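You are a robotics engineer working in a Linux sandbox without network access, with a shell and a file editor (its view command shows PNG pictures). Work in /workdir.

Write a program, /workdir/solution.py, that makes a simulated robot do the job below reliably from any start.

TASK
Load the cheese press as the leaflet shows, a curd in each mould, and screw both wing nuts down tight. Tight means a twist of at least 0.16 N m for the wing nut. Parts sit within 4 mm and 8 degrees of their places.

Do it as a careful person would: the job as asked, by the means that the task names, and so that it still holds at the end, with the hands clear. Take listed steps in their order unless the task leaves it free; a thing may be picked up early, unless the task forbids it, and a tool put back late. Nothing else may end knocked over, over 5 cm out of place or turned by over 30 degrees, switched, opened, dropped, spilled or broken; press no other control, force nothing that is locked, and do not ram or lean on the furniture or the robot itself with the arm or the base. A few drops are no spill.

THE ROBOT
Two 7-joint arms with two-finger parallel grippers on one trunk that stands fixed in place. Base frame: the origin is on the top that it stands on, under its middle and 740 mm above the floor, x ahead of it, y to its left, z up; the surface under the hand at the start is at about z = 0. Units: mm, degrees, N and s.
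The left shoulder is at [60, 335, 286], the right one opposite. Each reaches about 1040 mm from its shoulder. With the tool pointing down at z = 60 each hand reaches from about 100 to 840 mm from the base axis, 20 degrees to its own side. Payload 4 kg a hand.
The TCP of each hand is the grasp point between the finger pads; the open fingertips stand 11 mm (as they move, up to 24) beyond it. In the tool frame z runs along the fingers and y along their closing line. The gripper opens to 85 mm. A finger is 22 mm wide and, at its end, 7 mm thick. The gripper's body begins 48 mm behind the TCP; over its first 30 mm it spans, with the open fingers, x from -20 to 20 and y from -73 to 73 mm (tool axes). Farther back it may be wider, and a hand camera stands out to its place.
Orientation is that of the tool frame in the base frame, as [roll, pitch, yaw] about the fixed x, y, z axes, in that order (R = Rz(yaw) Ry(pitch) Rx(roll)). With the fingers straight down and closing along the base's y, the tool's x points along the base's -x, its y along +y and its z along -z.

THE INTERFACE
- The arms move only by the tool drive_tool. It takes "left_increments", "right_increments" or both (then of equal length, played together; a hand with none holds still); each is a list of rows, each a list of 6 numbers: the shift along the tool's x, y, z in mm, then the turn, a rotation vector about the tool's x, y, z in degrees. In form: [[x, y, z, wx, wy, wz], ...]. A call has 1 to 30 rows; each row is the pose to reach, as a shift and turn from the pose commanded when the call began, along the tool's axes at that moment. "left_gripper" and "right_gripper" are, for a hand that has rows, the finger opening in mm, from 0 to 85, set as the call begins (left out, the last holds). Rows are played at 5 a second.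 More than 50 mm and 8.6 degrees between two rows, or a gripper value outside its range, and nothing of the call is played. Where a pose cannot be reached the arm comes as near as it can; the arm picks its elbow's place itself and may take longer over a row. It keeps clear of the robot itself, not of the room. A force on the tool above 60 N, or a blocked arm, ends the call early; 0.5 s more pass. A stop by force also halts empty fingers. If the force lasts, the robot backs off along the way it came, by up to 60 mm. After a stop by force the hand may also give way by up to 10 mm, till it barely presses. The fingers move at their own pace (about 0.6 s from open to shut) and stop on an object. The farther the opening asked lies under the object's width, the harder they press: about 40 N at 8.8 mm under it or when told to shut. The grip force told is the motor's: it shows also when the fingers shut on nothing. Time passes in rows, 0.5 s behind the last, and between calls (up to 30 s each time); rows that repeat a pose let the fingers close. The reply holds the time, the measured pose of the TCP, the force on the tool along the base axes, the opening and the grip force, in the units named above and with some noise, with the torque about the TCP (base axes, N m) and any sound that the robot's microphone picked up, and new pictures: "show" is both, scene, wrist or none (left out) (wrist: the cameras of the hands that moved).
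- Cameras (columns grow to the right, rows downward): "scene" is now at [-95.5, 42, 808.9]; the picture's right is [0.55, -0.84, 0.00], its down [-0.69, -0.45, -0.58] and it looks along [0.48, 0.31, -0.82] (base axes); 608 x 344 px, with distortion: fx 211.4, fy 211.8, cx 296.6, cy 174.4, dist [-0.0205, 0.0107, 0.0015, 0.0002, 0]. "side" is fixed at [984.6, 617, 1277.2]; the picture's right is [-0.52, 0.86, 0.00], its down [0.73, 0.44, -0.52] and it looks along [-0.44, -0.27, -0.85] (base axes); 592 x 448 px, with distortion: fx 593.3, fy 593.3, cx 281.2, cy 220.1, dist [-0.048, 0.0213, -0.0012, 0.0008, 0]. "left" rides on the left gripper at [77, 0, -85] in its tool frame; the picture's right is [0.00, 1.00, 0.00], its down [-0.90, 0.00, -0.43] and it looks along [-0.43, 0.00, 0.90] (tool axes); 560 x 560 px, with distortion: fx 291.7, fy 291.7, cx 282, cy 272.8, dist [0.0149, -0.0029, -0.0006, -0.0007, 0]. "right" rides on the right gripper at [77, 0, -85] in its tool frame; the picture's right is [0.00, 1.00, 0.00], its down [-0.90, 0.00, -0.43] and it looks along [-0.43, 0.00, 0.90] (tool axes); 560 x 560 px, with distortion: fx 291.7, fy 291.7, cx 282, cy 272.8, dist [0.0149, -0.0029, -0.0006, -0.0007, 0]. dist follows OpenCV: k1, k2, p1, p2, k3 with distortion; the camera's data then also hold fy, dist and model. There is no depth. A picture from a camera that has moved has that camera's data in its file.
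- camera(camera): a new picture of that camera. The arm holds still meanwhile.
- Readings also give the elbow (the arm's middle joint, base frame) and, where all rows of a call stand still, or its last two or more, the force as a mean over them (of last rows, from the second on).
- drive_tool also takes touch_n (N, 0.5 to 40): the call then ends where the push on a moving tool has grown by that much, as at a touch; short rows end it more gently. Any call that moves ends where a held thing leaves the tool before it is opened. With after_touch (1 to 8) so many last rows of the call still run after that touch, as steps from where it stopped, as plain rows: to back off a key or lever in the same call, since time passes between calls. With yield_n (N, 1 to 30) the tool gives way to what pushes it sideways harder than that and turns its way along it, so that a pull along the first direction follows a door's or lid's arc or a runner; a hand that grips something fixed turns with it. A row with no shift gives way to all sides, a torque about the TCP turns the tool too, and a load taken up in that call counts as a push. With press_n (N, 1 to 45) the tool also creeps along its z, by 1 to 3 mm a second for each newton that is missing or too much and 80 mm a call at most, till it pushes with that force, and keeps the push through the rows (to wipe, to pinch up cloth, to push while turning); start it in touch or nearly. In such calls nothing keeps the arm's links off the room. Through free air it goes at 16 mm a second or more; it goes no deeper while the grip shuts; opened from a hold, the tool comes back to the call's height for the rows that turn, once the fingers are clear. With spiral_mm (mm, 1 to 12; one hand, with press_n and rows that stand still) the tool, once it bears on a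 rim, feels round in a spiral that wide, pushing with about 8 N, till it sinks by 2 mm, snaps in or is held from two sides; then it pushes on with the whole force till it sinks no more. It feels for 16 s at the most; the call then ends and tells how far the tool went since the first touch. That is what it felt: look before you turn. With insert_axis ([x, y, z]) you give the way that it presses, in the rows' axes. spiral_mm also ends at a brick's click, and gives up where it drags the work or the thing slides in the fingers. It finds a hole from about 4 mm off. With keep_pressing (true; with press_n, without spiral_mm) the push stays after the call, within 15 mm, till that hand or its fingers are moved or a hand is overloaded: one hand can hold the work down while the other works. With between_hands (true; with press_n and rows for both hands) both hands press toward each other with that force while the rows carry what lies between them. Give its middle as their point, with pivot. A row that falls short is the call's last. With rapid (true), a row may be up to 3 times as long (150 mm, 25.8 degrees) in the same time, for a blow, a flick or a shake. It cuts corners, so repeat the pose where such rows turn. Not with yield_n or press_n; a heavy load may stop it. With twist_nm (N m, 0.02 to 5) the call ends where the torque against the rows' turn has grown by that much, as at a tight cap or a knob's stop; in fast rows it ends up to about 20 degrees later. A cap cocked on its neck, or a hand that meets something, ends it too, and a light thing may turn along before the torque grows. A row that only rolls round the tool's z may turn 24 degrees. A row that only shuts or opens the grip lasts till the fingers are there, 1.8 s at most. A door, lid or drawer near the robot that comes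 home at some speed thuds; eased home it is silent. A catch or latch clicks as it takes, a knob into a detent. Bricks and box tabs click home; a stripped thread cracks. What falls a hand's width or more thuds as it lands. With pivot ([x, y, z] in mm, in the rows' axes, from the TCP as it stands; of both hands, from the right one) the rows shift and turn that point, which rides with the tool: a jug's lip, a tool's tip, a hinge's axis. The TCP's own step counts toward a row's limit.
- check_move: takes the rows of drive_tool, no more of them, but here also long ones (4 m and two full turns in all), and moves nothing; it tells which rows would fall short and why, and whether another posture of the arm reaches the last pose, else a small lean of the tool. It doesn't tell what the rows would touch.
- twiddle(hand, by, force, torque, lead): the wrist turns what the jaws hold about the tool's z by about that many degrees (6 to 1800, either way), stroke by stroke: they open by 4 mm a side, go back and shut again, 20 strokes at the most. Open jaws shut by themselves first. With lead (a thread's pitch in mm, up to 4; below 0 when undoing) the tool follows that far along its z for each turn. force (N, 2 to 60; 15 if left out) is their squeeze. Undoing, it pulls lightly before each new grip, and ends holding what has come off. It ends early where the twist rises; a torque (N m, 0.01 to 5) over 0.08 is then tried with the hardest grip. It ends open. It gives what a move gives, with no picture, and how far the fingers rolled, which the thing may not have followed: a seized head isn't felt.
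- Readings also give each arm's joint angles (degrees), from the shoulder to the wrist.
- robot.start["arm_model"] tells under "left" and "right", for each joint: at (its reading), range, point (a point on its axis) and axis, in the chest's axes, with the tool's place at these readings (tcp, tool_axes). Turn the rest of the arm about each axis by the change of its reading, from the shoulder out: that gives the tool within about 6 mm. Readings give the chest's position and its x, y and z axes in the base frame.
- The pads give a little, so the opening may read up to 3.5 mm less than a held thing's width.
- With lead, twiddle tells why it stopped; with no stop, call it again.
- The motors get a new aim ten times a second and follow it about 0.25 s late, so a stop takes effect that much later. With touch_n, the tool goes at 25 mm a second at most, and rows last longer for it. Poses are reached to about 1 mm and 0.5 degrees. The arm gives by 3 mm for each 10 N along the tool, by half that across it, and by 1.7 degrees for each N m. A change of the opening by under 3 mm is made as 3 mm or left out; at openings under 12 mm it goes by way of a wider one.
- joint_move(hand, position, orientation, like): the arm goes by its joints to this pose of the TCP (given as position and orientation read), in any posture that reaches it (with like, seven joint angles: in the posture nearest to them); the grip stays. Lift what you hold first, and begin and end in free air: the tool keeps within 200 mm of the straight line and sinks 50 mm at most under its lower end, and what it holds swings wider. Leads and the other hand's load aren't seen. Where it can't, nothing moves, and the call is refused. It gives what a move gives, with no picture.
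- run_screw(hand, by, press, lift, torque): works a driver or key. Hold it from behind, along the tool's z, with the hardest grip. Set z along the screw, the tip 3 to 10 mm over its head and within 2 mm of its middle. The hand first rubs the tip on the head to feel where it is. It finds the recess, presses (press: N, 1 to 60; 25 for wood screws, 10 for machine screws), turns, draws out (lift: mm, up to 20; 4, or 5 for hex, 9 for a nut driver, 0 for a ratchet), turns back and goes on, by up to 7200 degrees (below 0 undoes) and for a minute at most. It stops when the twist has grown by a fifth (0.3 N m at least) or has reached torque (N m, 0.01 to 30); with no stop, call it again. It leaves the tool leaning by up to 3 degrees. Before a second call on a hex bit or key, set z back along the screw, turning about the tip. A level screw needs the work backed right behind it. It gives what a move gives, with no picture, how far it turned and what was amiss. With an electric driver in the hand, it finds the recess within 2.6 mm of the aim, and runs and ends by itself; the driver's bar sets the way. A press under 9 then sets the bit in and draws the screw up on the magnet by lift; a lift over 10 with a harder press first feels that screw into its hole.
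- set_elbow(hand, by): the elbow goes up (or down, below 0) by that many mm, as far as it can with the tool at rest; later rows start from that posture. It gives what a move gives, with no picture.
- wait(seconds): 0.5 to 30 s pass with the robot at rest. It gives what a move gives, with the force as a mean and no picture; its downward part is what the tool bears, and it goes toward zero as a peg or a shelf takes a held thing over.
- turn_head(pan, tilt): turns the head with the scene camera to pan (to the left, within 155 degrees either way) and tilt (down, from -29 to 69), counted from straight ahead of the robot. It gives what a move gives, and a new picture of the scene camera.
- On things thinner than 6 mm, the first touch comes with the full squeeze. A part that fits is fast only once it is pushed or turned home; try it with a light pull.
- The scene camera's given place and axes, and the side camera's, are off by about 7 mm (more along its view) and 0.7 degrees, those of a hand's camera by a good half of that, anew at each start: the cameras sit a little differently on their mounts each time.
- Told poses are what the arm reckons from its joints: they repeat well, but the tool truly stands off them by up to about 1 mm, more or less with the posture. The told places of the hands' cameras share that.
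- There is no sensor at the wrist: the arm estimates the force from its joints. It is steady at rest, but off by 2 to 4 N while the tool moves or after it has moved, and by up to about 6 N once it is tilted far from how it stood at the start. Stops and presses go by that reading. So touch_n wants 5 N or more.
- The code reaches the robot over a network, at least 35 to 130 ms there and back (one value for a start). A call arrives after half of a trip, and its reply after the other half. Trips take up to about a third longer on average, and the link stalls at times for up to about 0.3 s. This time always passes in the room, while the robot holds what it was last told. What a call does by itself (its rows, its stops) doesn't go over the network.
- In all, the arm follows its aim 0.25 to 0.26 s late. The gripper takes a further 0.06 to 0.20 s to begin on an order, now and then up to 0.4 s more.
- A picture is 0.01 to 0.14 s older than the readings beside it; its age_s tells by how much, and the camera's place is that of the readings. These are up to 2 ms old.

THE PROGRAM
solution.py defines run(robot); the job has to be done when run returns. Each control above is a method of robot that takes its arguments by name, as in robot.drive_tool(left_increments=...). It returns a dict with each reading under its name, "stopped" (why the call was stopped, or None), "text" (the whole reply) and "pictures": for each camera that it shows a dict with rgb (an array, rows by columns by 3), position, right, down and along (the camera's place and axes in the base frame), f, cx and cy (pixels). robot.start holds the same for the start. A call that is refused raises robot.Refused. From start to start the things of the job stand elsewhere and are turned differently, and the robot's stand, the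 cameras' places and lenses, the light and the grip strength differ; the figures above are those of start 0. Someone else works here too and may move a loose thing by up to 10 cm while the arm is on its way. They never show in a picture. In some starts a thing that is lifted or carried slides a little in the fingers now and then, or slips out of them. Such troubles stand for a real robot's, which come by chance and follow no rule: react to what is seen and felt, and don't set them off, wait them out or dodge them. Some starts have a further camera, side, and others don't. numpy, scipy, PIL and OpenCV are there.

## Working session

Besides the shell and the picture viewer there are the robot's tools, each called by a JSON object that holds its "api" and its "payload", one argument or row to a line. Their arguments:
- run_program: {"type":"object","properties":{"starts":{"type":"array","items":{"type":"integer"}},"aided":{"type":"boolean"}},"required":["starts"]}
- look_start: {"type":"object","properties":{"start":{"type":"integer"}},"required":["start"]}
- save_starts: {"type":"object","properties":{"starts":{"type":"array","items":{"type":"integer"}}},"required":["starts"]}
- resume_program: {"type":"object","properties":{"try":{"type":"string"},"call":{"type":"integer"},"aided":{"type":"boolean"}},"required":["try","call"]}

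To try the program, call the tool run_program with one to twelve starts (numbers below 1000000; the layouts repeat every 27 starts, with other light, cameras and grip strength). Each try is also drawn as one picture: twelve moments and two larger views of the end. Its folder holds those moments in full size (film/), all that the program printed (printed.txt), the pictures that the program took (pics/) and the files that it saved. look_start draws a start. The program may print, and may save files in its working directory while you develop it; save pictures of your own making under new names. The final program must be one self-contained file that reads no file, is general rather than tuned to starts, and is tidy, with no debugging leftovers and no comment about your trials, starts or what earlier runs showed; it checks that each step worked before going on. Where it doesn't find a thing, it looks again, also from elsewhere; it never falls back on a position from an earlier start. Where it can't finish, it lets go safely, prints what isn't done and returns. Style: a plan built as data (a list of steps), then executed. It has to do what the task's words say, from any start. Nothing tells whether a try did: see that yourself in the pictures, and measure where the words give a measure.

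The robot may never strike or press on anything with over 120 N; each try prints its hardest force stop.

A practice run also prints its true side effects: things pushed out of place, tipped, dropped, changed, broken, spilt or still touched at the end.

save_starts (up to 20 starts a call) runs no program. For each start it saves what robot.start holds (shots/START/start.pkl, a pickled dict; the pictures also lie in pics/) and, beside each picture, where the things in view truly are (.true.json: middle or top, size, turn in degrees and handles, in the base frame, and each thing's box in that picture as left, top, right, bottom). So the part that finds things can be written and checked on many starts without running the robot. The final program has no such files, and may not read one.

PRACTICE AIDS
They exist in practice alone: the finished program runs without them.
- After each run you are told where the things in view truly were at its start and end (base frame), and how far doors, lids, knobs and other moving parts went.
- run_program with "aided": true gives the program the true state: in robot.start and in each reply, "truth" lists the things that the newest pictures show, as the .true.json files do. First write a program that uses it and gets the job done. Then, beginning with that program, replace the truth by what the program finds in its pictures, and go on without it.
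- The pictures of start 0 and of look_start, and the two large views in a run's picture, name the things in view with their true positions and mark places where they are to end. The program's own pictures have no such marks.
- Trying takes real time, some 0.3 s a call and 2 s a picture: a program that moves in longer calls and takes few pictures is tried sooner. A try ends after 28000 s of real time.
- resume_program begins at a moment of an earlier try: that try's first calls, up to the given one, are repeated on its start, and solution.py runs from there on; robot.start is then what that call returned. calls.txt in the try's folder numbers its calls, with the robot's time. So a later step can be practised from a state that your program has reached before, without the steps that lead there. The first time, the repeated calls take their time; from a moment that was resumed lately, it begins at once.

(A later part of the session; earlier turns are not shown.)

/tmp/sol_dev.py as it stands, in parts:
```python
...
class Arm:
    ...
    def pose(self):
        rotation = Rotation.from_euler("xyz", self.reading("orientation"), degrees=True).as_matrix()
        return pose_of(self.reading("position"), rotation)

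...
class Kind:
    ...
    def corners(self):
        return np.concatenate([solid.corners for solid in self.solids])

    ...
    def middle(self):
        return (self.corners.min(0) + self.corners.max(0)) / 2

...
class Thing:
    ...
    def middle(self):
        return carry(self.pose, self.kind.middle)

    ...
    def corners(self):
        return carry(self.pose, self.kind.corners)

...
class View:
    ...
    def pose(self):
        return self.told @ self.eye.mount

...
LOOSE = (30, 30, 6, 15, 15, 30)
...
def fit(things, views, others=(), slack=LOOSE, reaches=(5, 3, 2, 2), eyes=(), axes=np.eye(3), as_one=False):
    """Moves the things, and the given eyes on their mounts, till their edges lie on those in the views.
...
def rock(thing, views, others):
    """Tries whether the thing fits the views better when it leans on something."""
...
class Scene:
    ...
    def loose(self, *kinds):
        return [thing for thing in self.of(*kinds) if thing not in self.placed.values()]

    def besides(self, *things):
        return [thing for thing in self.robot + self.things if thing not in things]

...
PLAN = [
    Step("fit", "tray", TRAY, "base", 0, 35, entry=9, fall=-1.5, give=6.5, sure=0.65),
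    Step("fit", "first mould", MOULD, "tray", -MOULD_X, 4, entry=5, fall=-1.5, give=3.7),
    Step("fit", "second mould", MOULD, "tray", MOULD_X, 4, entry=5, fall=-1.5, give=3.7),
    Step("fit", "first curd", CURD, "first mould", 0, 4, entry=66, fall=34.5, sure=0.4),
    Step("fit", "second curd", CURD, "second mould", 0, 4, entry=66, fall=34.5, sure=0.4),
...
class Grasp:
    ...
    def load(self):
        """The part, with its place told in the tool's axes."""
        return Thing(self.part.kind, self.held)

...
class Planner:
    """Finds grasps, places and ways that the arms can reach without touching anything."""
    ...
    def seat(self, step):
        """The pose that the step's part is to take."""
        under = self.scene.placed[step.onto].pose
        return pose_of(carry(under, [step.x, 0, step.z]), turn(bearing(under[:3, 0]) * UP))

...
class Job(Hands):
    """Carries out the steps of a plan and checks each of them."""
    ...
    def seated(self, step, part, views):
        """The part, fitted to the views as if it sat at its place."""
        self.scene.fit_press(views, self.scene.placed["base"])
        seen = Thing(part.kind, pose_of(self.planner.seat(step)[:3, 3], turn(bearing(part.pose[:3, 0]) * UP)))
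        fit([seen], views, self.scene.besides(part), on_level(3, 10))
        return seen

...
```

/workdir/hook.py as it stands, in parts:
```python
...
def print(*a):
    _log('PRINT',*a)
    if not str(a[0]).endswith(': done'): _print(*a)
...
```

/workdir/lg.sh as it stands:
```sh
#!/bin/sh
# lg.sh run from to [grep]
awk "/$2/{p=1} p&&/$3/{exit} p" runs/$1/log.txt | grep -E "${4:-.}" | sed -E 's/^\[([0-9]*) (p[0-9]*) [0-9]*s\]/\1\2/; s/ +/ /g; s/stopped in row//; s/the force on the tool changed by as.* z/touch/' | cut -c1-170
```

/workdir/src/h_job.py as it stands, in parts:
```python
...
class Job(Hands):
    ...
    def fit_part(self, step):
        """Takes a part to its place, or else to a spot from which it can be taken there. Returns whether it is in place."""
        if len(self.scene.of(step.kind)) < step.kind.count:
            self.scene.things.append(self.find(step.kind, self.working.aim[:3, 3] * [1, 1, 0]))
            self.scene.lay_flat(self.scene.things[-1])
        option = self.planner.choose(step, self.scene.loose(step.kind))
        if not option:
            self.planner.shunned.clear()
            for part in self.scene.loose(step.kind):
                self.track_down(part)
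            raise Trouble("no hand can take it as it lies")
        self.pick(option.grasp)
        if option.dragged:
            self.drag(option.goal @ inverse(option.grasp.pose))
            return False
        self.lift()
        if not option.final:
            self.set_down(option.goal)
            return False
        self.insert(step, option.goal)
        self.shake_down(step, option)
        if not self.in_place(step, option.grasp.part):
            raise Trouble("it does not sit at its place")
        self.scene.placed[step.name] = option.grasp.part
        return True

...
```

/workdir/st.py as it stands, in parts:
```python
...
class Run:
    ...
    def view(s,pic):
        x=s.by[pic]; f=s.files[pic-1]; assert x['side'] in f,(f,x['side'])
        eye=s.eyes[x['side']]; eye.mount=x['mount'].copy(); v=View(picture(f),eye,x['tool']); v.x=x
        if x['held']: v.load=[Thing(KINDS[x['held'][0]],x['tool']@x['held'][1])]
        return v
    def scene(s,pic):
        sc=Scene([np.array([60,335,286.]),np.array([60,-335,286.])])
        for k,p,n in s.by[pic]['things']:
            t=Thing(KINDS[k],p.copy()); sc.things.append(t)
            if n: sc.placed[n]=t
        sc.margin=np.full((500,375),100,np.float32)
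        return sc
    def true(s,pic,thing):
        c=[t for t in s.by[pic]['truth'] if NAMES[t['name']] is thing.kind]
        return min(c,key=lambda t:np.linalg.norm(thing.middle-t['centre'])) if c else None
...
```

```bash
cd /workdir && for r in 045_start148 044_start140 045_start149; do echo $r; ./lg.sh $r "fit the tray" "first follower" "====|hold|press|seated|lower|plan" | tail -42; done; cat src/b_arm.py | sed -n 95,225p
```

```text
045_start148
107p28 lower {'slowly': 5} 8.23 F [0.0, 0.8, 0.7]
109p28 lower {'slowly': 5} 8.13 F [0.2, 0.8, 2.2]
111p29 hold 0.54 0.57 0.50 0.56 d [0. 0.3 0. ] rot [ 0. 0.5 -0. ] err [ 0.1 -1.3 0.2] ttilt 2
111p29 press True 0.91/1.69 0.90/1.69 0.79/0.79 whey tray d [-1. -0.2] err [-0.5 -0.7 -4. ] ttilt 2 dyaw -0.3
117p29 lower {'slowly': 10} 7.72 F [0.4, 0.8, 3.2]
119p29 lower {'slowly': 5} 7.72 F [0.7, 0.9, 1.0]
121p29 lower {'slowly': 5} 7.32 F [1.2, 1.8, 2.0]
123p30 hold 0.63 0.67 0.52 0.60 d [0.1 0.4 0. ] rot [-0. 0.4 0. ] err [-0.3 -0.5 0.3] ttilt 1
123p30 press True 0.90/1.68 0.90/1.68 0.79/0.79 whey tray d [0.1 0.1] err [-0.4 -0.6 -4. ] ttilt 2 dyaw -0.4
126p30 lower {'slowly': 10} 11.12 F [1.1, 2.2, 2.9]
128p30 lower {'slowly': 5} 9.42 F [2.9, -0.1, 1.8]
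130p30 lower {'slowly': 5} 8.02 F [0.9, 1.6, 1.7]
132p31 hold 0.68 0.60 0.69 0.48 d [-0.6 -0.2 -0.1] rot [0. 0.3 0. ] err [-1. -0.8 0.5] ttilt 1
132p31 press True 0.90/1.38 0.74/1.42 0.48/0.48 whey tray d [-0.2 0.1] err [-0.6 0.5 -4. ] ttilt 2 dyaw -0.3
135p31 lower {'slowly': 10} 10.22 F [0.5, 1.6, 3.0]
138p31 lower {'slowly': 5} 0.00 F [0.7, 0.1, 6.5]
141p32 press True 0.88/1.18 0.77/1.45 press base d [0.8 0.7] err [-0.3 -0.7 0. ] ttilt 0 dyaw -0.5
141p32 seated 1 0.65 [ 1.5 0.8 -0. ] err [-0.7 -1. -0. ] ttilt 0
141p32 ===== fit the second mould
141p32 plan left [360.5 521. 35. ] tilt 0 hl [136.9 12. ] final hl [65.4 12. ] 0.72
161p35 hold 0.65 0.63 0.34 0.00 d [0.3 0.7 0.1] rot [ 0. -0.1 0. ] err [ 0.6 -1.2 -0.1] ttilt 1
161p35 press True 0.84/1.88 0.79/2.11 0.57/0.57 whey tray d [1.6 0.1] err [-0.2 -1.7 -0. ] ttilt 0 dyaw -0.4
166p35 lower {'slowly': 10} 0.00 F [-0.8, 0.6, 3.0]
168p35 lower {'slowly': 5} 0.00 F [-1.2, -0.5, 2.9]
171p36 press True 0.91/2.54 0.91/2.54 press base d [-0.2 -0. ] err [ 0.8 -0.9 0. ] ttilt 0 dyaw -0.3
171p36 seated 1 0.76 [ 0.2 -0.2 -0. ] err [ 1. -1. -0.] ttilt 0
171p36 ===== fit the first curd
171p36 plan left [471.2 212.3 27. ] tilt 0 hl [-11.1 0. ] final hl [-30. 0.] 0.26
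193p39 hold 0.17 0.37 0.23 0.00 d [ 0. -0. 3.2] rot [-0. -0. 0.] err [ 0.6 -0.7 -1.5] ttilt 0
193p39 press True 0.88/3.11 0.88/3.09 0.61/0.61 mould d [-0.8 -0.7] err [-0.2 -1.9 -0. ] ttilt 0
196p40 hold 0.36 0.30 0.20 0.00 d [-0. -0.1 0. ] rot [-0. 0. -0.] err [ 0.5 -0.5 -2. ] ttilt 0
196p40 press True 0.87/3.08 0.87/3.10 0.62/0.62 mould d [0. 0.5] err [-0.2 -1.5 -0. ] ttilt 0
201p40 lower {'slowly': 10} 0.00 F [0.5, -0.2, 0.7]
204p41 press True 0.90/3.12 0.90/3.11 press base d [ 0.2 -0.4] err [ 0.4 -1.6 0. ] ttilt 0 dyaw -0.2
204p41 seated 1 0.56 [ 0.7 -1.1 -0. ] err [-0.3 -1. -0. ] ttilt 0
204p41 ===== fit the second curd
204p41 plan left [359.2 401.8 27. ] tilt 0 hl [119.6 12. ] final hl [81.5 12. ] 0.57
229p44 hold 0.25 0.33 0.28 0.00 d [0.2 0.2 0. ] rot [ 0. -0. -0.] err [-0. -1.8 -0. ] ttilt 0
229p44 press True 0.87/3.65 0.87/3.69 0.54/0.54 mould d [0.4 0.6] err [ 1. -1.2 -0. ] ttilt 0
234p44 lower {'slowly': 10} 0.00 F [0.3, 0.9, -0.3]
237p45 press True 0.90/3.87 0.90/3.87 press base d [-0. -0.] err [ 0.8 -1.1 0. ] ttilt 0 dyaw -0.1
237p45 seated 1 0.64 [ 1.1 0.7 -0. ] err [ 0. -1.5 -0. ] ttilt 0
044_start140
60p19 ===== fit the tray
68p21 plan left [ 413.1 -197.5 42.2] tilt 21 hl [-143.1 -3.5] final hl [-89.2 12. ] 3.15
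83p24 hold 0.69 0.70 0.64 0.00 d [0. 0.2 0. ] rot [-1.4 -0.2 -0.3] err [ 0.4 -0.3 0.1] ttilt 1 dyaw 0.6
83p24 press True 0.81/0.81 0.80/0.80 press base d [ 0.5 -0. ] err [ 0.2 -0.2 0. ] ttilt 0 dyaw -0.2
88p24 lower {'slowly': 10} 0.00 F [-2.1, -1.5, 3.5]
90p24 lower {'slowly': 5} 0.00 F [-2.2, -0.8, 2.4]
93p25 press True 0.82/0.82 0.83/0.83 press base d [-0.3 -0.2] err [-0.1 -0.4 0. ] ttilt 0 dyaw -0.1
93p25 seated 1 0.89 [-0.2 -0.8 -0. ] err [ 0.7 -1.2 -0. ] ttilt 0 dyaw -0.5
93p25 ===== fit the first mould
93p25 plan right [128.5 18.8 35. ] tilt 0 hl [172.6 12. ] final hl [-17.8 12. ] 0.97
120p28 hold 0.73 0.71 0.54 0.00 d [-0.2 0.6 -0. ] rot [-0. 0.1 0. ] err [-1.1 -0.2 0.5] ttilt 1
120p28 press True 0.86/1.68 0.91/1.71 0.92/0.92 whey tray d [-1. 0.5] err [-0.4 -0.7 -0. ] ttilt 0 dyaw -0.5
125p28 lower {'slowly': 10} 0.00 F [-0.7, 0.2, 4.3]
127p28 lower {'slowly': 5} 0.00 F [-1.5, 0.0, 4.2]
130p29 press True 0.93/1.76 0.93/1.76 press base d [0.1 0.1] err [-0.8 0.2 0. ] ttilt 0 dyaw -0.1
130p29 seated 1 0.76 [-1.3 0. -0. ] err [-1.2 -0.5 -0. ] ttilt 0
130p29 ===== fit the second mould
130p29 plan right [ 18.2 112.1 35. ] tilt 0 hl [-165.1 24. ] final hl [126.3 24. ] 2.02
154p32 hold 0.82 0.81 0.20 0.00 d [-0.1 0.8 -0.1] rot [-0. -0.1 0. ] err [ 1.5 -0.5 -0.5] ttilt 0
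154p32 press True 0.88/1.91 0.86/2.15 0.88/0.88 whey tray d [1.3 0.8] err [ 1. 0.2 -0. ] ttilt 0 dyaw -0.5
159p32 lower {'slowly': 10} 0.00 F [-0.4, -0.8, 4.4]
161p32 lower {'slowly': 5} 0.00 F [0.2, -0.5, 4.4]
164p33 press True 0.90/2.23 0.90/2.18 press base d [0.4 0.6] err [0.9 1.3 0. ] ttilt 0 dyaw 0.0
164p33 seated 1 0.86 [-0.1 -0.4 -0. ] err [ 0.8 0.4 -0. ] ttilt 0
164p33 ===== fit the first curd
164p33 plan right [253.7 107.5 35. ] tilt 0 hl [12.5 -0. ] final hl [-35.4 -0. ] 0.56
193p36 hold 0.12 0.46 0.20 0.00 d [0. 0.4 5. ] rot [ 0. -0. -0.] err [-0.9 -0.1 0.1] ttilt 0
193p36 press True 0.93/2.90 0.93/2.93 0.65/0.65 mould d [-1.4 0.1] err [-0.9 -0.2 -0. ] ttilt 0
196p37 hold 0.45 0.42 0.24 0.00 d [ 0.2 0.3 -0. ] rot [-0. -0. 0.] err [-0.3 0.2 0.2] ttilt 0
196p37 press True 0.93/2.96 0.93/2.97 0.64/0.64 mould d [-0.3 -0.2] err [-1.2 -0.5 0. ] ttilt 0
201p37 lower {'slowly': 10} 0.00 F [0.0, -0.7, 0.8]
204p38 press True 0.93/3.07 0.93/3.07 press base d [-0.1 0.3] err [-0.9 1.4 0. ] ttilt 0 dyaw -0.0
204p38 seated 1 0.63 [-0.9 0.9 -0. ] err [-1.2 -0.4 0. ] ttilt 0
204p38 ===== fit the second curd
204p38 plan right [438.3 256.5 27. ] tilt 0 hl [79.5 12. ] final hl [47.6 12. ] 0.56
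228p41 hold 0.21 0.39 0.19 0.00 d [-1.7 0.2 8.1] rot [0. 0. 0.] err [-0.3 -0.9 -0.9] ttilt 0
228p41 press True 0.90/3.31 0.90/3.44 0.59/0.59 mould d [ 0.9 -0.9] err [-0.1 -0.4 -0. ] ttilt 0
231p42 hold 0.33 0.35 0.23 0.00 d [0.1 0.3 0. ] rot [-0. -0. -0.] err [-0.4 -1.3 -1.5] ttilt 0
231p42 press True 0.91/2.98 0.91/2.98 0.63/0.63 mould d [ 0.3 -0.2] err [ 0.2 -0.7 -0. ] ttilt 0
236p42 lower {'slowly': 10} 0.00 F [-0.7, -0.7, 0.2]
239p43 press True 0.93/3.69 0.93/3.68 press base d [-0. 0.3] err [0.5 0.7 0. ] ttilt 0 dyaw 0.0
239p43 seated 1 0.62 [ 0.3 0.4 -0. ] err [ 0.4 -1. -0. ] ttilt 0
045_start149
41p17 ===== fit the tray
41p17 plan right [ 86.3 164.7 10. ] tilt 0 hl [-156.5 12. ] final hl [-78.7 12. ] 2.12
61p20 hold 0.73 0.72 0.69 0.00 d [-0. -0.1 0. ] rot [ 1.6 -0.7 0.3] err [ 0.2 1.3 -0.1] ttilt 1 dyaw -0.4
61p20 press True 0.75/0.75 0.79/0.79 press base d [-0.3 1.2] err [0.4 1.6 0. ] ttilt 0 dyaw 0.4
63p21 hold 0.75 0.73 0.70 0.00 d [-0. 0.3 0. ] rot [-0.1 -0. -0. ] err [0.5 1.2 0.4] ttilt 1 dyaw -0.3
63p21 press True 0.78/0.78 0.79/0.79 press base d [-0.3 0.4] err [0.1 2.1 0. ] ttilt 0 dyaw 0.5
69p21 lower {'slowly': 10} 5.71 F [-0.8, 0.0, -2.2]
72p21 lower {'slowly': 5} 0.00 F [-0.1, -1.6, 1.6]
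75p22 press True 0.88/0.88 0.89/0.89 press base d [ 0.3 -0. ] err [0.4 2.1 0. ] ttilt 0 dyaw 0.4
75p22 seated 1 0.93 [ 0.2 0.1 -0. ] err [ 0.6 1.2 -0. ] ttilt 0 dyaw -0.2
75p22 ===== fit the first mould
75p22 plan left [498.2 23.7 35. ] tilt 0 hl [-4.1 -0. ] final hl [-37.6 -0. ] 0.43
99p25 hold 0.73 0.77 0.76 0.00 d [-0.2 -0.5 0. ] rot [-0. -0.1 0. ] err [-0. 0.4 -0.6] ttilt 0
99p25 press True 0.88/1.55 0.89/1.74 0.89/0.89 whey tray d [ 0.2 -1.4] err [ 0.8 -0.2 -0. ] ttilt 0 dyaw -0.4
103p25 lower {'slowly': 10} 0.00 F [-1.8, 0.7, 1.9]
105p25 lower {'slowly': 5} 0.00 F [-1.5, -0.2, 2.7]
108p26 press True 0.91/1.78 0.91/1.78 press base d [-0.1 -0.7] err [0.5 0. 0. ] ttilt 0 dyaw 0.1
108p26 seated 1 0.69 [ 0.9 0.7 -0. ] err [-0.4 -0.4 -0. ] ttilt 0
108p26 ===== fit the second mould
108p26 plan right [218.6 344.8 35. ] tilt 0 hl [134.9 12. ] final hl [133. 12.] 0.72
132p29 hold 0.69 0.70 0.22 0.00 d [0.1 0.5 0. ] rot [-0. -0.1 0. ] err [ 1.2 0.7 -0.8] ttilt 0
132p29 press True 0.89/2.34 0.89/2.43 0.88/0.88 whey tray d [0.8 1.5] err [ 1.5 0.6 -0. ] ttilt 0 dyaw 0.6
137p29 lower {'slowly': 10} 0.00 F [0.7, 1.1, 3.1]
139p29 lower {'slowly': 5} 0.00 F [1.0, 0.8, 3.0]
142p30 press True 0.92/2.63 0.92/2.63 press base d [-0.2 -0.3] err [0.9 0.9 0. ] ttilt 0 dyaw 0.3
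142p30 seated 1 0.75 [ 0.5 -0.6 -0. ] err [ 0.8 0.8 -0. ] ttilt 0
142p30 ===== fit the first curd
142p30 plan right [291.2 110.6 27. ] tilt 0 hl [155.7 -0. ] final hl [128.6 -0. ] 0.41
169p33 hold 0.42 0.44 0.24 0.00 d [ 0.4 0.2 -0. ] rot [ 0. -0. 0.] err [0.1 1.6 0.6] ttilt 0
169p33 press True 0.93/3.30 0.93/3.30 0.64/0.64 mould d [0.2 0.2] err [ 0.4 0.7 -0. ] ttilt 0
174p33 lower {'slowly': 10} 0.00 F [2.1, -0.4, -1.2]
177p34 press True 0.92/2.95 0.92/2.98 press base d [ 0.1 -0.1] err [1.1 1. 0. ] ttilt 0 dyaw 0.2
177p34 seated 1 0.73 [-2.6 -0.5 -0. ] err [ 1.8 1.1 -0. ] ttilt 0
177p34 ===== fit the second curd
177p34 plan right [344.2 308.5 27. ] tilt 0 hl [117.4 12. ] final hl [112. 12.] 0.65
199p37 hold 0.38 0.36 0.23 0.00 d [ 0.3 -0.2 0.1] rot [-0. -0.1 0. ] err [ 0.7 0.3 -1.2] ttilt 0
199p37 press True 0.88/3.49 0.88/3.71 0.59/0.59 mould d [-0.1 0.5] err [ 1. 1.4 -0. ] ttilt 0
204p37 lower {'slowly': 10} 0.00 F [1.0, 0.3, -0.4]
207p38 press True 0.92/3.50 0.92/3.57 press base d [ 0.1 -0.1] err [1. 1.5 0. ] ttilt 0 dyaw 0.2
207p38 seated 1 0.63 [-0. 0.9 -0. ] err [ 1.1 1.3 -0. ] ttilt 0
            rows = self.rows(poses[:30])
            wide = np.flatnonzero(np.linalg.norm(rows[:, 3:], axis=1) > 170)
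            count = wide[0] if len(wide) else len(rows)
            reply = self.link.call("drive_tool", **{f"{self.side}_increments": rows[:count].tolist()}, **options)
            options.pop(f"{self.side}_gripper", None)
            if reply["stopped"]:
                self.aim, false_alarms = self.pose, false_alarms + 1
                if not (self.soft and LEFT_THE_TOOL in reply["stopped"] and false_alarms < 12 and self.grips()):
                    return reply["stopped"]
                here = self.nearest(poses[:count])
                poses = straight(self.aim, poses[here]) + poses[here + 1:]
                continue
            self.aim, poses = poses[count - 1], poses[count:]
            missed = np.linalg.norm(self.pose[:3, 3] - self.aim[:3, 3])
            if "press_n" in options:
                self.aim = shifted(self.aim, self.aim[:3, 2] * (inverse(self.aim) @ self.pose)[2, 3])
            elif missed > 6 + np.linalg.norm(rows[count - 1, :3]) / 100 or angle_between(self.pose[:3, :3], self.aim[:3, :3]) > 4:
                self.aim = self.pose
                return f"the {self.side} arm fell short by {missed:.0f} mm"
        return None

    def follow(self, poses, opening=None, **options):
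        """Drives through the poses, which is expected to go without a stop."""
        stopped = self.play(poses, opening, **options)
        if stopped:
            raise (Dropped if LEFT_THE_TOOL in stopped else Trouble)(stopped)

    def cruise(self, poses, opening=None):
        """Follows a long way in stages, making up for the hand's drift and the elbow's sag. Backs off if it is held up."""
        way = np.array([self.aim, *poses])
        for stage in np.array_split(way[1:], int(np.ceil(len(poses) / 14))):
            stopped = self.play(stage, opening)
            if stopped and LEFT_THE_TOOL in stopped:
                raise Dropped(stopped)
            if stopped:
                self.play(straight(self.aim, way[max(0, self.nearest(way) - 2)], 15), touch_n=15)
                raise Blocked(stopped)
            drift = self.pose[:3, 3] - self.aim[:3, 3]
            if np.linalg.norm(drift) > 1.5:
                self.aim = shifted(self.aim, drift)
            opening, sag = None, self.posture(self.aim)[1][2] - self.reading("elbow")[2]
            if sag > 15:
                with suppress(Trouble):
                    self.link.call("set_elbow", hand=self.side, by=float(sag))

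    def move(self, pose, step=45.0, opening=None):
        self.follow(straight(self.aim, pose, step), opening)

    def grip(self, opening):
        self.soft = False
        self.play([self.aim], opening)

    def grip_softly(self, opening):
        """Shuts the fingers on a soft thing as they begin to rise, so that they don't knead it on the table."""
        self.soft = True
        self.play(straight(self.aim, shifted(self.aim, 8 * UP), 2), opening)

    def grips(self):
        """Whether the fingers press on something. On a soft thing they can quiver, and are given time to calm down."""
        for _ in range(10 * self.soft):
            before = np.array([self.width, self.reading("grasp_force")])
            self.link.call("wait", seconds=0.5)
            if np.abs(before - [self.width, self.reading("grasp_force")]).max() < 0.8:
                break
        return self.reading("grasp_force") > 0.5 and self.width > 1.2

    def roll(self, by, step, **options):
        """Turns the hand about its own axis. Returns why that was stopped, or None."""
        count = max(1, int(np.ceil(abs(by) / step)))
        return self.play([self.aim @ pose_of(rotation=turn(by * (i + 1) / count * UP)) for i in range(count)], **options)

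    def settle(self, within=0.4):
        """Takes up what friction leaves between the aim and the hand."""
        goal = self.aim
        for _ in range(3):
            miss = goal[:3, 3] - self.pose[:3, 3]
            twist = Rotation.from_matrix(goal[:3, :3] @ self.pose[:3, :3].T).as_rotvec(degrees=True)
            if np.linalg.norm(miss) < within and np.linalg.norm(twist) < within:
                break
            self.follow([pose_of(goal[:3, 3] + 0.7 * miss, turn(0.7 * twist) @ goal[:3, :3])], rest=0)
            self.aim = goal

    def checked(self, poses):
        """The poses, unless the robot says that it cannot follow them from where it stands."""
        keep = np.unique(np.linspace(0, len(poses) - 1, min(len(poses), 30)).round().astype(int))
        rows = self.rows([poses[i] for i in keep])
        verdict = ""
        if np.linalg.norm(rows[:, 3:], axis=1).max() < 170:
            with suppress(Trouble):
                verdict = self.link.call("check_move", **{f"{self.side}_increments": rows.tolist()})["text"]
        if "fall short" in verdict:
            raise Blocked(f"the {self.side} arm cannot follow its way")
        return poses

    def strain(self):
        """How far the arm's posture has strayed from the one with the elbow up, in degrees."""
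        return np.abs(np.array(self.reading("joint angles")) - self.posture(self.aim)[0]).max()

    def swing_to(self, pose):
        """Goes by the joints to a pose high in free air and ends with the elbow up."""
        orientation = Rotation.from_matrix(pose[:3, :3]).as_euler("xyz", degrees=True)
        self.link.call("joint_move", hand=self.side, position=pose[:3, 3].tolist(),
                       orientation=orientation.tolist(), like=self.posture(pose)[0].tolist())
        self.aim = self.pose

    def polar(self, pose):
        """A pose as wrist radius, wrist azimuth, TCP height, heading from the azimuth, and lean."""
        out = self.wrist(pose) - self.shoulder
        heading, lean = heading_and_lean(pose)
        return np.array([np.hypot(*out[:2]), bearing(out), pose[2, 3], wrap(heading - bearing(out)), lean])

    def from_polar(self, values):
        radius, azimuth, height, twist, lean = np.moveaxis(np.asarray(values, float), -1, 0)
        poses = np.zeros(radius.shape + (4, 4))
        poses[..., :3, :3], poses[..., 3, 3] = tool_axes(azimuth + twist, lean), 1
        poses[..., :3, 3] = self.shoulder + radius[..., None] * level(azimuth) + self.hand * poses[..., :3, 2]
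        poses[..., 2, 3] = height
        return poses

    def arc(self, start, end, step=45.0, turn_step=7.8):
        """Poses from start to end that swing round the shoulder, so that the wrist doesn't wind up."""
        a, b = self.polar(start), self.polar(end)
        fine = self.from_polar(a + np.linspace(0, 1, 61)[:, None] * (b - a))
        turned = Rotation.from_matrix(fine[1:, :3, :3] @ fine[:-1, :3, :3].transpose(0, 2, 1)).magnitude()
        effort = np.maximum(np.linalg.norm(np.diff(fine[:, :3, 3], axis=0), axis=1) / step, np.degrees(turned) / turn_step)
        done = np.r_[0, np.cumsum(effort + 1e-6)]
        count = int(np.ceil(done[-1]))
        shares = np.interp(np.arange(1, count + 1) / count * done[-1], done, np.linspace(0, 1, 61))
        return list(self.from_polar(a + shares[:, None] * (b - a)))
```

```bash
cd /workdir && ./lg.sh 045_start148 "fit the tray" "second mould" | head -26; grep -h -A12 "===== fit the tray" runs/0{37,38,39,40,41,44,45}_*/log.txt | grep -E "seated|lower \{" | sed -E 's/^\[[^]]*\] +//' | cut -c1-60 | awk '/lower/{printf "%s ", $4} /seated/{print "|",$2,$3}' | sort | uniq -c | sort -k2,2n | tail -70 | paste - - 
```

```text
45p20 ===== fit the tray
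45p20 plan left [145.9 514.4 10. ] tilt 0 hl [163.8 12. ] final hl [92.7 12. ] 2.60
50p21 refine whey tray 0.95 [-0.5 1.2 0. ] tilt 0.00 err [ 0.4 0.6 -0. ] ttilt 0 dyaw -0.1
52p22 refine whey tray 0.93 [-0.2 0.4 -0. ] tilt 0.00 err [ 0.2 1. -0. ] ttilt 0 dyaw -0.1
61p22 picked w 2.70 F 31.90 strain 23.35
67p23 hold 0.27 0.71 0.33 0.00 d [-1.7 0.7 7.7] rot [-1.5 0.2 -0.3] err [ 0.5 0.1 -2. ] ttilt 3 dyaw -0.1
67p23 press True 0.80/0.80 0.81/0.81 press base d [ 0.3 -0.7] err [ 0.4 -2.1 0. ] ttilt 0 dyaw -0.5
69p24 hold 0.76 0.75 0.71 0.00 d [ 0. 0. -0.] rot [-0.2 -0. -0. ] err [ 0.5 0.5 -1.4] ttilt 1 dyaw -0.2
69p24 press True 0.85/0.85 0.84/0.84 press base d [0. 0.] err [ 0.4 -2.1 0. ] ttilt 0 dyaw -0.4
74p24 stop  10 (left hand): touch [79.8, 350.2]
75p24 stop  7 (left hand): touch [75.7, 350.2]
76p24 lower {'slowly': 10} 0.00 F [-1.1, 0.1, 5.4]
78p24 lower {'slowly': 5} 0.00 F [-0.3, 0.0, 5.7]
81p25 press True 0.85/0.85 0.86/0.86 press base d [ 0.6 -0. ] err [ 1. -2.1 0. ] ttilt 0 dyaw -0.3
81p25 seated 1 0.72 [-0.2 -1.8 0. ] err [ 0.8 -0.9 -4. ] ttilt 2 dyaw -0.4
81p25 ===== fit the first mould
81p25 plan left [508.6 329. 35. ] tilt 0 hl [-97.7 12. ] final hl [-130.9 12. ] 0.44
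86p26 refine mould 0.90 [-0.2 0.1 0. ] tilt 0.00 err [ 0.5 -1.9 -0. ] ttilt 0
88p27 refine mould 0.90 [-0.2 0.1 -0. ] tilt 0.00 err [ 0.2 -1.8 -0. ] ttilt 0
95p27 picked w 57.40 F 31.30 strain 15.20
100p28 hold 0.57 0.44 0.51 0.00 d [-0.4 0.1 -0.1] rot [-0. 0.4 -0. ] err [-0.9 -1.5 1.2] ttilt 0
100p28 press True 0.88/1.67 0.89/1.65 0.79/0.79 whey tray d [-1.3 0.4] err [-0.6 -0.5 -4. ] ttilt 2 dyaw -0.4
104p28 stop  6 (left hand): touch [112.3, 350.2]
105p28 stop  4 (left hand): touch [112.2, 350.2]
105p28 lower {'slowly': 10} 8.63 F [0.6, 0.2, 2.2]
107p28 stop  3 (left hand): touch [111.8, 350.2]
      1 0.00 0.00 0.00 0.00 | 1 0.88	      1 0.00 0.00 2.51 0.00 | 1 0.87
      1 0.00 0.00 2.80 0.00 0.00 0.00 | 1 0.87	      1 0.00 0.00 | 1 0.89
      1 0.00 0.00 | 1 0.92	      1 0.00 0.00 | 1 0.93
      1 0.00 0.00 | 1 0.94	      1 F 0.00 0.00 | 1 0.93
      2 0.00 0.00 | 1 0.86	      2 0.00 0.00 | 1 0.90
      2 0.00 0.00 | 1 0.91	      1 2.17 0.00 | 1 0.85
      1 2.50 0.00 | 1 0.86	      1 2.52 0.00 0.00 0.00 0.00 | 1 0.83
      1 2.53 0.00 | 1 0.83	      1 2.75 0.00 3.80 0.00 0.00 0.00 0.00 0.00 0.00 | 1 0.84
      1 2.76 0.00 | 1 0.88	      1 3.37 0.00 0.00 0.00 | 1 0.88
      1 3.43 0.00 0.00 0.00 | 1 0.93	      1 3.53 5.58 0.00 0.00 0.00 | 1 0.94
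      1 3.60 0.00 0.00 7.11 3.45 0.00 0.00 | 1 0.89	      1 3.66 0.00 0.00 | 1 0.88
      1 3.99 0.00 0.00 0.00 0.00 0.00 | 1 0.92	      1 4.03 0.00 0.00 | 1 0.88
      1 4.18 0.00 0.00 0.00 | 1 0.89	      1 4.23 F 3.67 0.00 0.00 | 1 0.92
      1 6.08 0.00 0.00 0.00 0.00 | 1 0.91	      1 6.63 0.00 0.00 5.71 0.00 0.00 | 1 0.93
      1 6.94 0.00 0.00 | 1 0.89	
```

```bash
cd /workdir && cat > tse.py <<'E'
from st import *
import re
# replay of the in-place check
want=sys.argv[1].split(',')
for run in sorted(sum([glob.glob(f'runs/{n}*') for n in sys.argv[2:]],[])):
    try: R=Run(run)
    except Exception: continue
    out=[]
    for x in R.S:
        if x['by'][0]!='in_place' or not any(w in x['step'] for w in want): continue
        p=x['pic']; step=[s for s in PLAN if s.name==x['step']][0]; sc=R.scene(p); V=[R.view(p)]
        job=Job.__new__(Job); job.scene=sc; job.planner=Planner(sc,[]); seat=job.planner.seat(step)
        part=min(sc.loose(step.kind),key=lambda t:np.linalg.norm(t.pose[:3,3]-seat[:3,3])); others=sc.besides(part)
        seen=job.seated(step,part,V); t=R.true(p,seen)
        if t is None: continue
        free=replace(seen); fit([free],V,others,LOOSE,(8,5,3,2,2)); ro=rock(seen,V,others)
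        top=lambda a:a.corners[:,2].max()-seen.corners[:,2].max()
        dz=t['centre'][2]-seen.middle[2]
        out.append(f"{'BAD' if abs(dz)>1.1 or t['tilt']%180>1 else ''}{seen.score:.2f} f{free.score-seen.score:+.2f}/{top(free):.1f}/{free.tilt:.1f} r{ro.score-seen.score:+.2f}/{top(ro):.0f}")
    print(run[5:].replace('start',''),*out,flush=True,sep=' | ')
E
timeout 570 python3 tse.py tray 02[1-4] 03[2379] 038 04[0145] | paste - - | cut -c1-200
```

```text
022_39	022_4
022_40	022_41
022_42	022_7
023_55 | 0.90 f+0.00/-0.5/0.4 r+0.00/0	023_59 | 0.84 f+0.08/-0.0/0.4 r+0.00/0
023_65 | 0.92 f-0.01/-0.2/0.4 r+0.00/0	024_44 | 0.86 f-0.01/-0.1/0.3 r+0.00/0
024_45 | 0.81 f+0.03/0.6/0.4 r+0.00/0	024_46 | 0.95 f-0.00/0.1/0.3 r+0.00/0
024_47 | 0.88 f+0.05/-0.4/0.1 r+0.00/0	024_48 | 0.83 f+0.03/0.1/0.4 r+0.00/0
024_51 | 0.93 f+0.01/-0.3/0.4 r+0.00/0	024_53 | 0.84 f+0.00/0.2/1.9 r+0.00/0
024_60	032_68 | 0.88 f+0.02/0.3/0.6 r+0.00/0
032_69 | 0.88 f+0.02/-0.1/0.2 r+0.00/0	032_70 | 0.85 f+0.01/-0.4/0.3 r+0.00/0
032_73 | 0.94 f+0.00/-0.2/0.3 r+0.00/0	032_76 | 0.85 f+0.03/-0.2/0.2 r+0.00/0
032_77 | 0.93 f-0.00/0.2/0.4 r+0.00/0	032_79 | 0.91 f+0.00/-0.0/0.2 r+0.00/0
032_87 | 0.91 f+0.02/0.8/0.7 r+0.00/0	033_1000 | 0.85 f+0.00/-0.1/0.2 r+0.00/0
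033_60	033_81
033_84 | 0.94 f+0.00/0.1/0.6 r+0.00/0	033_85 | 0.84 f+0.01/-0.0/0.3 r+0.00/0
033_88 | 0.94 f+0.00/0.6/0.6 r+0.00/0	033_89 | 0.94 f+0.01/-0.3/0.3 r+0.00/0
033_90 | 0.86 f+0.04/0.3/0.1 r+0.00/0	037_1000 | 0.86 f-0.00/0.1/0.1 r+0.00/0
037_59 | 0.88 f+0.03/0.1/0.4 r+0.00/0	037_81 | 0.85 f-0.02/0.2/0.4 r+0.00/0
037_83 | 0.86 f+0.03/-0.4/0.3 r+0.00/0	037_84 | 0.94 f+0.00/0.0/0.4 r+0.00/0
037_88 | 0.89 f+0.01/0.8/0.8 r+0.00/0	037_91 | 0.90 f-0.03/-0.5/0.2 r+0.00/0
037_92 | 0.90 f-0.02/0.2/0.4 r+0.00/0	038_101 | 0.94 f+0.00/0.0/0.3 r+0.00/0
038_102 | 0.88 f+0.03/-0.1/0.5 r+0.00/0	038_105 | 0.91 f+0.00/0.1/0.3 r+0.00/0
038_107 | 0.93 f+0.00/0.1/0.7 r+0.00/0	038_112 | 0.86 f+0.05/-0.1/0.2 r+0.00/0
038_114 | 0.93 f+0.00/0.0/0.5 r+0.00/0	038_93 | 0.94 f-0.03/-0.0/0.3 r+0.00/0
038_94 | 0.94 f+0.00/0.4/0.5 r+0.00/0	038_98 | 0.88 f+0.00/-0.1/0.4 r+0.00/0
038_99 | 0.90 f-0.01/-0.0/0.4 r+0.00/0	039_101 | 0.94 f-0.00/0.4/0.4 r+0.00/0
039_108 | 0.87 f+0.05/0.2/0.3 r+0.00/0	039_109 | 0.92 f-0.01/0.1/0.0 r+0.00/0
039_110 | 0.91 f+0.00/-0.1/0.3 r+0.00/0	039_111 | 0.92 f+0.00/0.4/0.5 r+0.00/0
039_113 | 0.75 f+0.14/-0.6/0.6 r+0.00/0	039_115 | 0.89 f+0.01/0.4/0.5 r+0.00/0
039_116 | 0.93 f+0.01/-0.3/0.2 r+0.00/0	039_48 | 0.84 f+0.01/0.2/0.6 r+0.00/0
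039_98 | 0.85 f+0.02/0.2/0.3 r+0.00/0	040_109 | 0.91 f+0.00/0.1/0.3 r+0.00/0
040_117 | 0.83 f+0.01/0.3/0.3 r+0.00/0	040_118 | 0.81 f+0.09/-0.5/0.4 r+0.00/0
040_119 | 0.91 f+0.01/0.2/0.3 r+0.00/0	040_120 | 0.94 f-0.01/0.5/0.5 r+0.00/0
040_121 | 0.94 f+0.01/0.2/0.5 r+0.00/0	040_122 | 0.93 f+0.01/0.1/0.8 r+0.00/0
040_123 | 0.89 f+0.03/0.0/0.3 r+0.00/0	040_124 | 0.92 f+0.00/-0.4/0.2 r+0.00/0
040_125 | 0.86 f+0.00/-0.2/0.4 r+0.00/0	041_124 | 0.81 f+0.03/-0.4/0.5 r+0.00/0
041_126 | 0.88 f+0.01/0.3/0.5 r+0.00/0	041_127 | 0.91 f+0.01/0.4/0.7 r+0.00/0
041_128 | BAD0.10 f+0.03/-0.2/2.7 r+0.13/23	041_129 | 0.83 f+0.07/-0.3/0.4 r+0.00/0
041_130 | 0.86 f+0.01/0.4/0.4 r+0.00/0	041_131
041_132 | 0.91 f-0.00/0.1/0.2 r+0.00/0	041_133 | 0.92 f+0.01/-0.6/0.1 r+0.00/0
041_134 | 0.89 f+0.02/0.1/0.7 r+0.00/0	044_128 | 0.86 f+0.06/-0.7/0.1 r+0.00/0
044_132 | 0.84 f+0.01/0.3/0.1 r+0.00/0	044_135 | 0.95 f+0.00/0.3/0.4 r+0.00/0
044_136 | 0.84 f+0.01/0.9/0.9 r+0.00/0	044_137 | 0.90 f+0.03/-0.1/0.3 r+0.00/0
044_138 | 0.87 f-0.00/0.6/0.2 r+0.00/0	044_139 | 0.83 f+0.01/0.1/0.2 r+0.00/0
044_140 | 0.89 f+0.05/-0.1/0.7 r+0.00/0	044_141
044_142 | 0.90 f+0.00/-0.4/0.4 r+0.00/0	045_143 | 0.87 f+0.02/0.3/0.6 r+0.00/0
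045_144 | 0.89 f+0.03/-0.4/0.2 r+0.00/0	045_145 | 0.85 f+0.06/-0.1/0.5 r+0.00/0
045_146 | 0.87 f+0.04/-0.4/0.3 r+0.00/0	045_147 | 0.93 f+0.01/0.5/0.4 r+0.00/0
045_148 | BAD0.72 f+0.22/7.0/2.8 r+0.00/0	045_149 | 0.93 f+0.01/0.5/0.8 r+0.00/0
045_150 | 0.93 f+0.00/0.2/0.2 r+0.00/0	045_151 | 0.88 f-0.04/0.3/0.3 r+0.00/0
045_152 | 0.89 f+0.02/0.1/0.3 r+0.00/0	
```

```bash
cd /workdir && (timeout 570 python3 tse.py mould,curd,follower,bar,spring,washer,nut 02[34] 03[237] 038 > /tmp/se1.txt &  sleep 3; timeout 565 python3 tse.py mould,curd,follower,bar,spring,washer,nut 039 04[0145] > /tmp/se2.txt; wait); wc -l /tmp/se?.txt; head -3 /tmp/se2.txt
```

```text
   45 /tmp/se1.txt
   50 /tmp/se2.txt
   95 total
039_101 | 0.62 f+0.04/-0.5/1.5 r+0.00/0 | 0.76 f-0.02/-0.1/0.2 r+0.00/0 | 0.66 f-0.15/-4.1/1.8 r+0.03/1 | 0.69 f+0.01/-1.2/1.6 r+0.00/0 | 0.81 f+0.01/-1.1/0.9 r+0.00/0 | 0.78 f+0.03/-0.4/1.2 r+0.00/0 | 0.86 f-0.01/2.3/0.7 r+0.00/0 | 0.79 f+0.09/-1.5/11.0 r+0.08/1 | 0.76 f+0.07/3.5/10.0 r+0.06/4 | 0.81 f+0.03/1.9/1.3 r+0.01/2 | 0.84 f+0.01/2.4/1.1 r+0.00/0 | 0.64 f+0.03/2.9/4.7 r+0.00/0 | 0.66 f-0.02/0.6/1.8 r+0.00/0
039_108 | 0.64 f+0.07/-0.4/1.5 r+0.00/0 | 0.72 f+0.00/0.5/2.3 r+0.00/0 | 0.59 f-0.26/-7.1/4.5 r+0.06/-2 | 0.63 f-0.27/-5.2/1.3 r+0.12/8 | 0.72 f-0.00/0.6/0.5 r+0.00/0 | 0.71 f+0.02/-0.3/0.7 r+0.00/0 | 0.87 f-0.00/3.7/0.8 r+0.00/0 | 0.83 f+0.04/0.2/7.1 r+0.02/1 | 0.67 f+0.08/-0.6/3.6 r+0.06/1 | 0.85 f-0.00/2.1/0.5 r+0.00/0 | 0.89 f-0.00/2.7/4.3 r+0.00/0 | 0.62 f-0.00/1.3/2.0 r+0.00/0 | 0.63 f+0.00/1.9/1.8 r+0.00/0
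039_109 | 0.74 f+0.02/-0.3/0.3 r+0.00/0 | 0.81 f-0.02/-0.3/0.2 r+0.00/0 | 0.59 f+0.08/-0.4/4.7 r+0.06/-1 | 0.68 f+0.03/-1.0/1.4 r+0.04/-2 | 0.73 f-0.01/-2.6/1.3 r+0.00/0 | 0.75 f+0.00/0.6/0.4 r+0.00/0 | 0.85 f-0.01/3.0/0.7 r+0.00/0 | 0.84 f+0.03/1.9/4.4 r+0.03/3 | 0.80 f+0.00/1.8/3.2 r+0.00/0 | 0.82 f+0.05/4.0/7.1 r+0.03/4 | 0.90 f+0.00/3.4/3.5 r+0.00/0 | 0.65 f-0.03/2.6/3.3 r+0.00/0
```

```bash
cd /workdir && cat > /tmp/an.py <<'E'
import re,pickle,numpy as np
np.set_printoptions(suppress=True,precision=2,linewidth=200)
G={}
for l in open('/tmp/se1.txt').readlines()+open('/tmp/se2.txt').readlines():
    f=l.strip().split(' | '); run='runs/'+f[0].replace('_','_start')
    S=[x for x in pickle.load(open(run+'/states.pkl','rb')) if x['by'][0]=='in_place' and 'tray' not in x['step']]
    if len(S)!=len(f)-1: print('skip',f[0]); continue
    for x,s in zip(S,f[1:]):
        k=x['step'].split()[-1]; v=list(map(float,re.findall(r'[-+]?\d+\.?\d*',s)))
        if 'BAD' in s: print(f[0],x['pic'],k,s)
        else: G.setdefault(k,[]).append((v,f[0],x['pic']))
for k,L in G.items():
    A=np.array([x[0] for x in L]); print(k,len(A),'score',np.percentile(A[:,0],[0,2,10,50]),'gain',np.percentile(A[:,1],[90,98,100]),'top',np.percentile(A[:,2],[0,2,98,100]),[(x[1],x[2],x[0][:4]) for x in L if x[0][1]>.1 and x[0][2]>2.5][:5])
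E
python3 /tmp/an.py | grep -v " spring BAD" | cut -c1-420
```

```text
023_59 69 curd BAD0.02 f+0.03/1.7/3.8 r+0.26/8
023_59 133 curd BAD0.00 f+0.26/2.9/2.0 r+0.14/8
023_59 200 curd BAD0.04 f+0.03/6.5/19.3 r+0.10/11
023_65 50 follower BAD0.71 f+0.08/2.0/3.1 r+0.00/0
023_65 99 nut BAD0.07 f-0.03/1.4/2.8 r+0.00/0
024_44 60 bar BAD0.40 f+0.17/13.2/5.4 r+0.03/23
024_45 54 bar BAD0.48 f+0.39/21.5/4.0 r+0.08/23
024_45 60 bar BAD0.45 f+0.20/17.7/2.9 r+0.06/9
024_45 72 bar BAD0.50 f+0.11/13.8/2.4 r+0.06/23
024_51 49 bar BAD0.49 f-0.11/9.3/7.7 r+0.06/23
024_53 69 bar BAD0.48 f+0.20/20.8/3.8 r+0.04/24
032_87 57 bar BAD0.57 f+0.24/18.6/5.7 r+0.00/0
037_59 52 bar BAD0.59 f+0.01/19.3/7.6 r+0.21/16
038_101 48 bar BAD0.35 f+0.04/21.8/13.0 r+0.13/30
038_114 75 bar BAD0.64 f+0.19/15.3/4.8 r+0.00/0
039_111 61 bar BAD0.63 f-0.08/19.1/7.6 r+0.00/0
039_48 61 bar BAD0.60 f+0.21/16.7/4.4 r+0.00/0
mould 174 score [0.44 0.59 0.64 0.74] gain [0.07 0.1  0.15] top [-1.7  -0.8   1.86  2.5 ] []
curd 171 score [0.26 0.35 0.56 0.63] gain [0.12 0.29 0.37] top [-13.8   -9.5    0.86  10.5 ] [('023_59', 62, [0.6, 0.12, 10.5, 9.5])]
follower 164 score [0.59 0.66 0.7  0.76] gain [0.02 0.03 0.05] top [-3.4  -2.87  1.4   2.1 ] []
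bar 76 score [0.81 0.82 0.83 0.85] gain [0.02 0.04 0.05] top [0.9 1.6 4.6 4.7] []
spring 159 score [0.58 0.7  0.77 0.81] gain [0.08 0.11 0.15] top [-4.7  -4.28  5.28  7.9 ] [('041_124', 87, [0.58, 0.15, 2.6, 7.0])]
washer 160 score [0.75 0.76 0.79 0.83] gain [0.05 0.08 0.09] top [0.6 0.9 4.5 5.3] []
nut 159 score [0.51 0.53 0.6  0.68] gain [0.05 0.09 0.15] top [-2.2  -1.28  4.18  4.5 ] []
```

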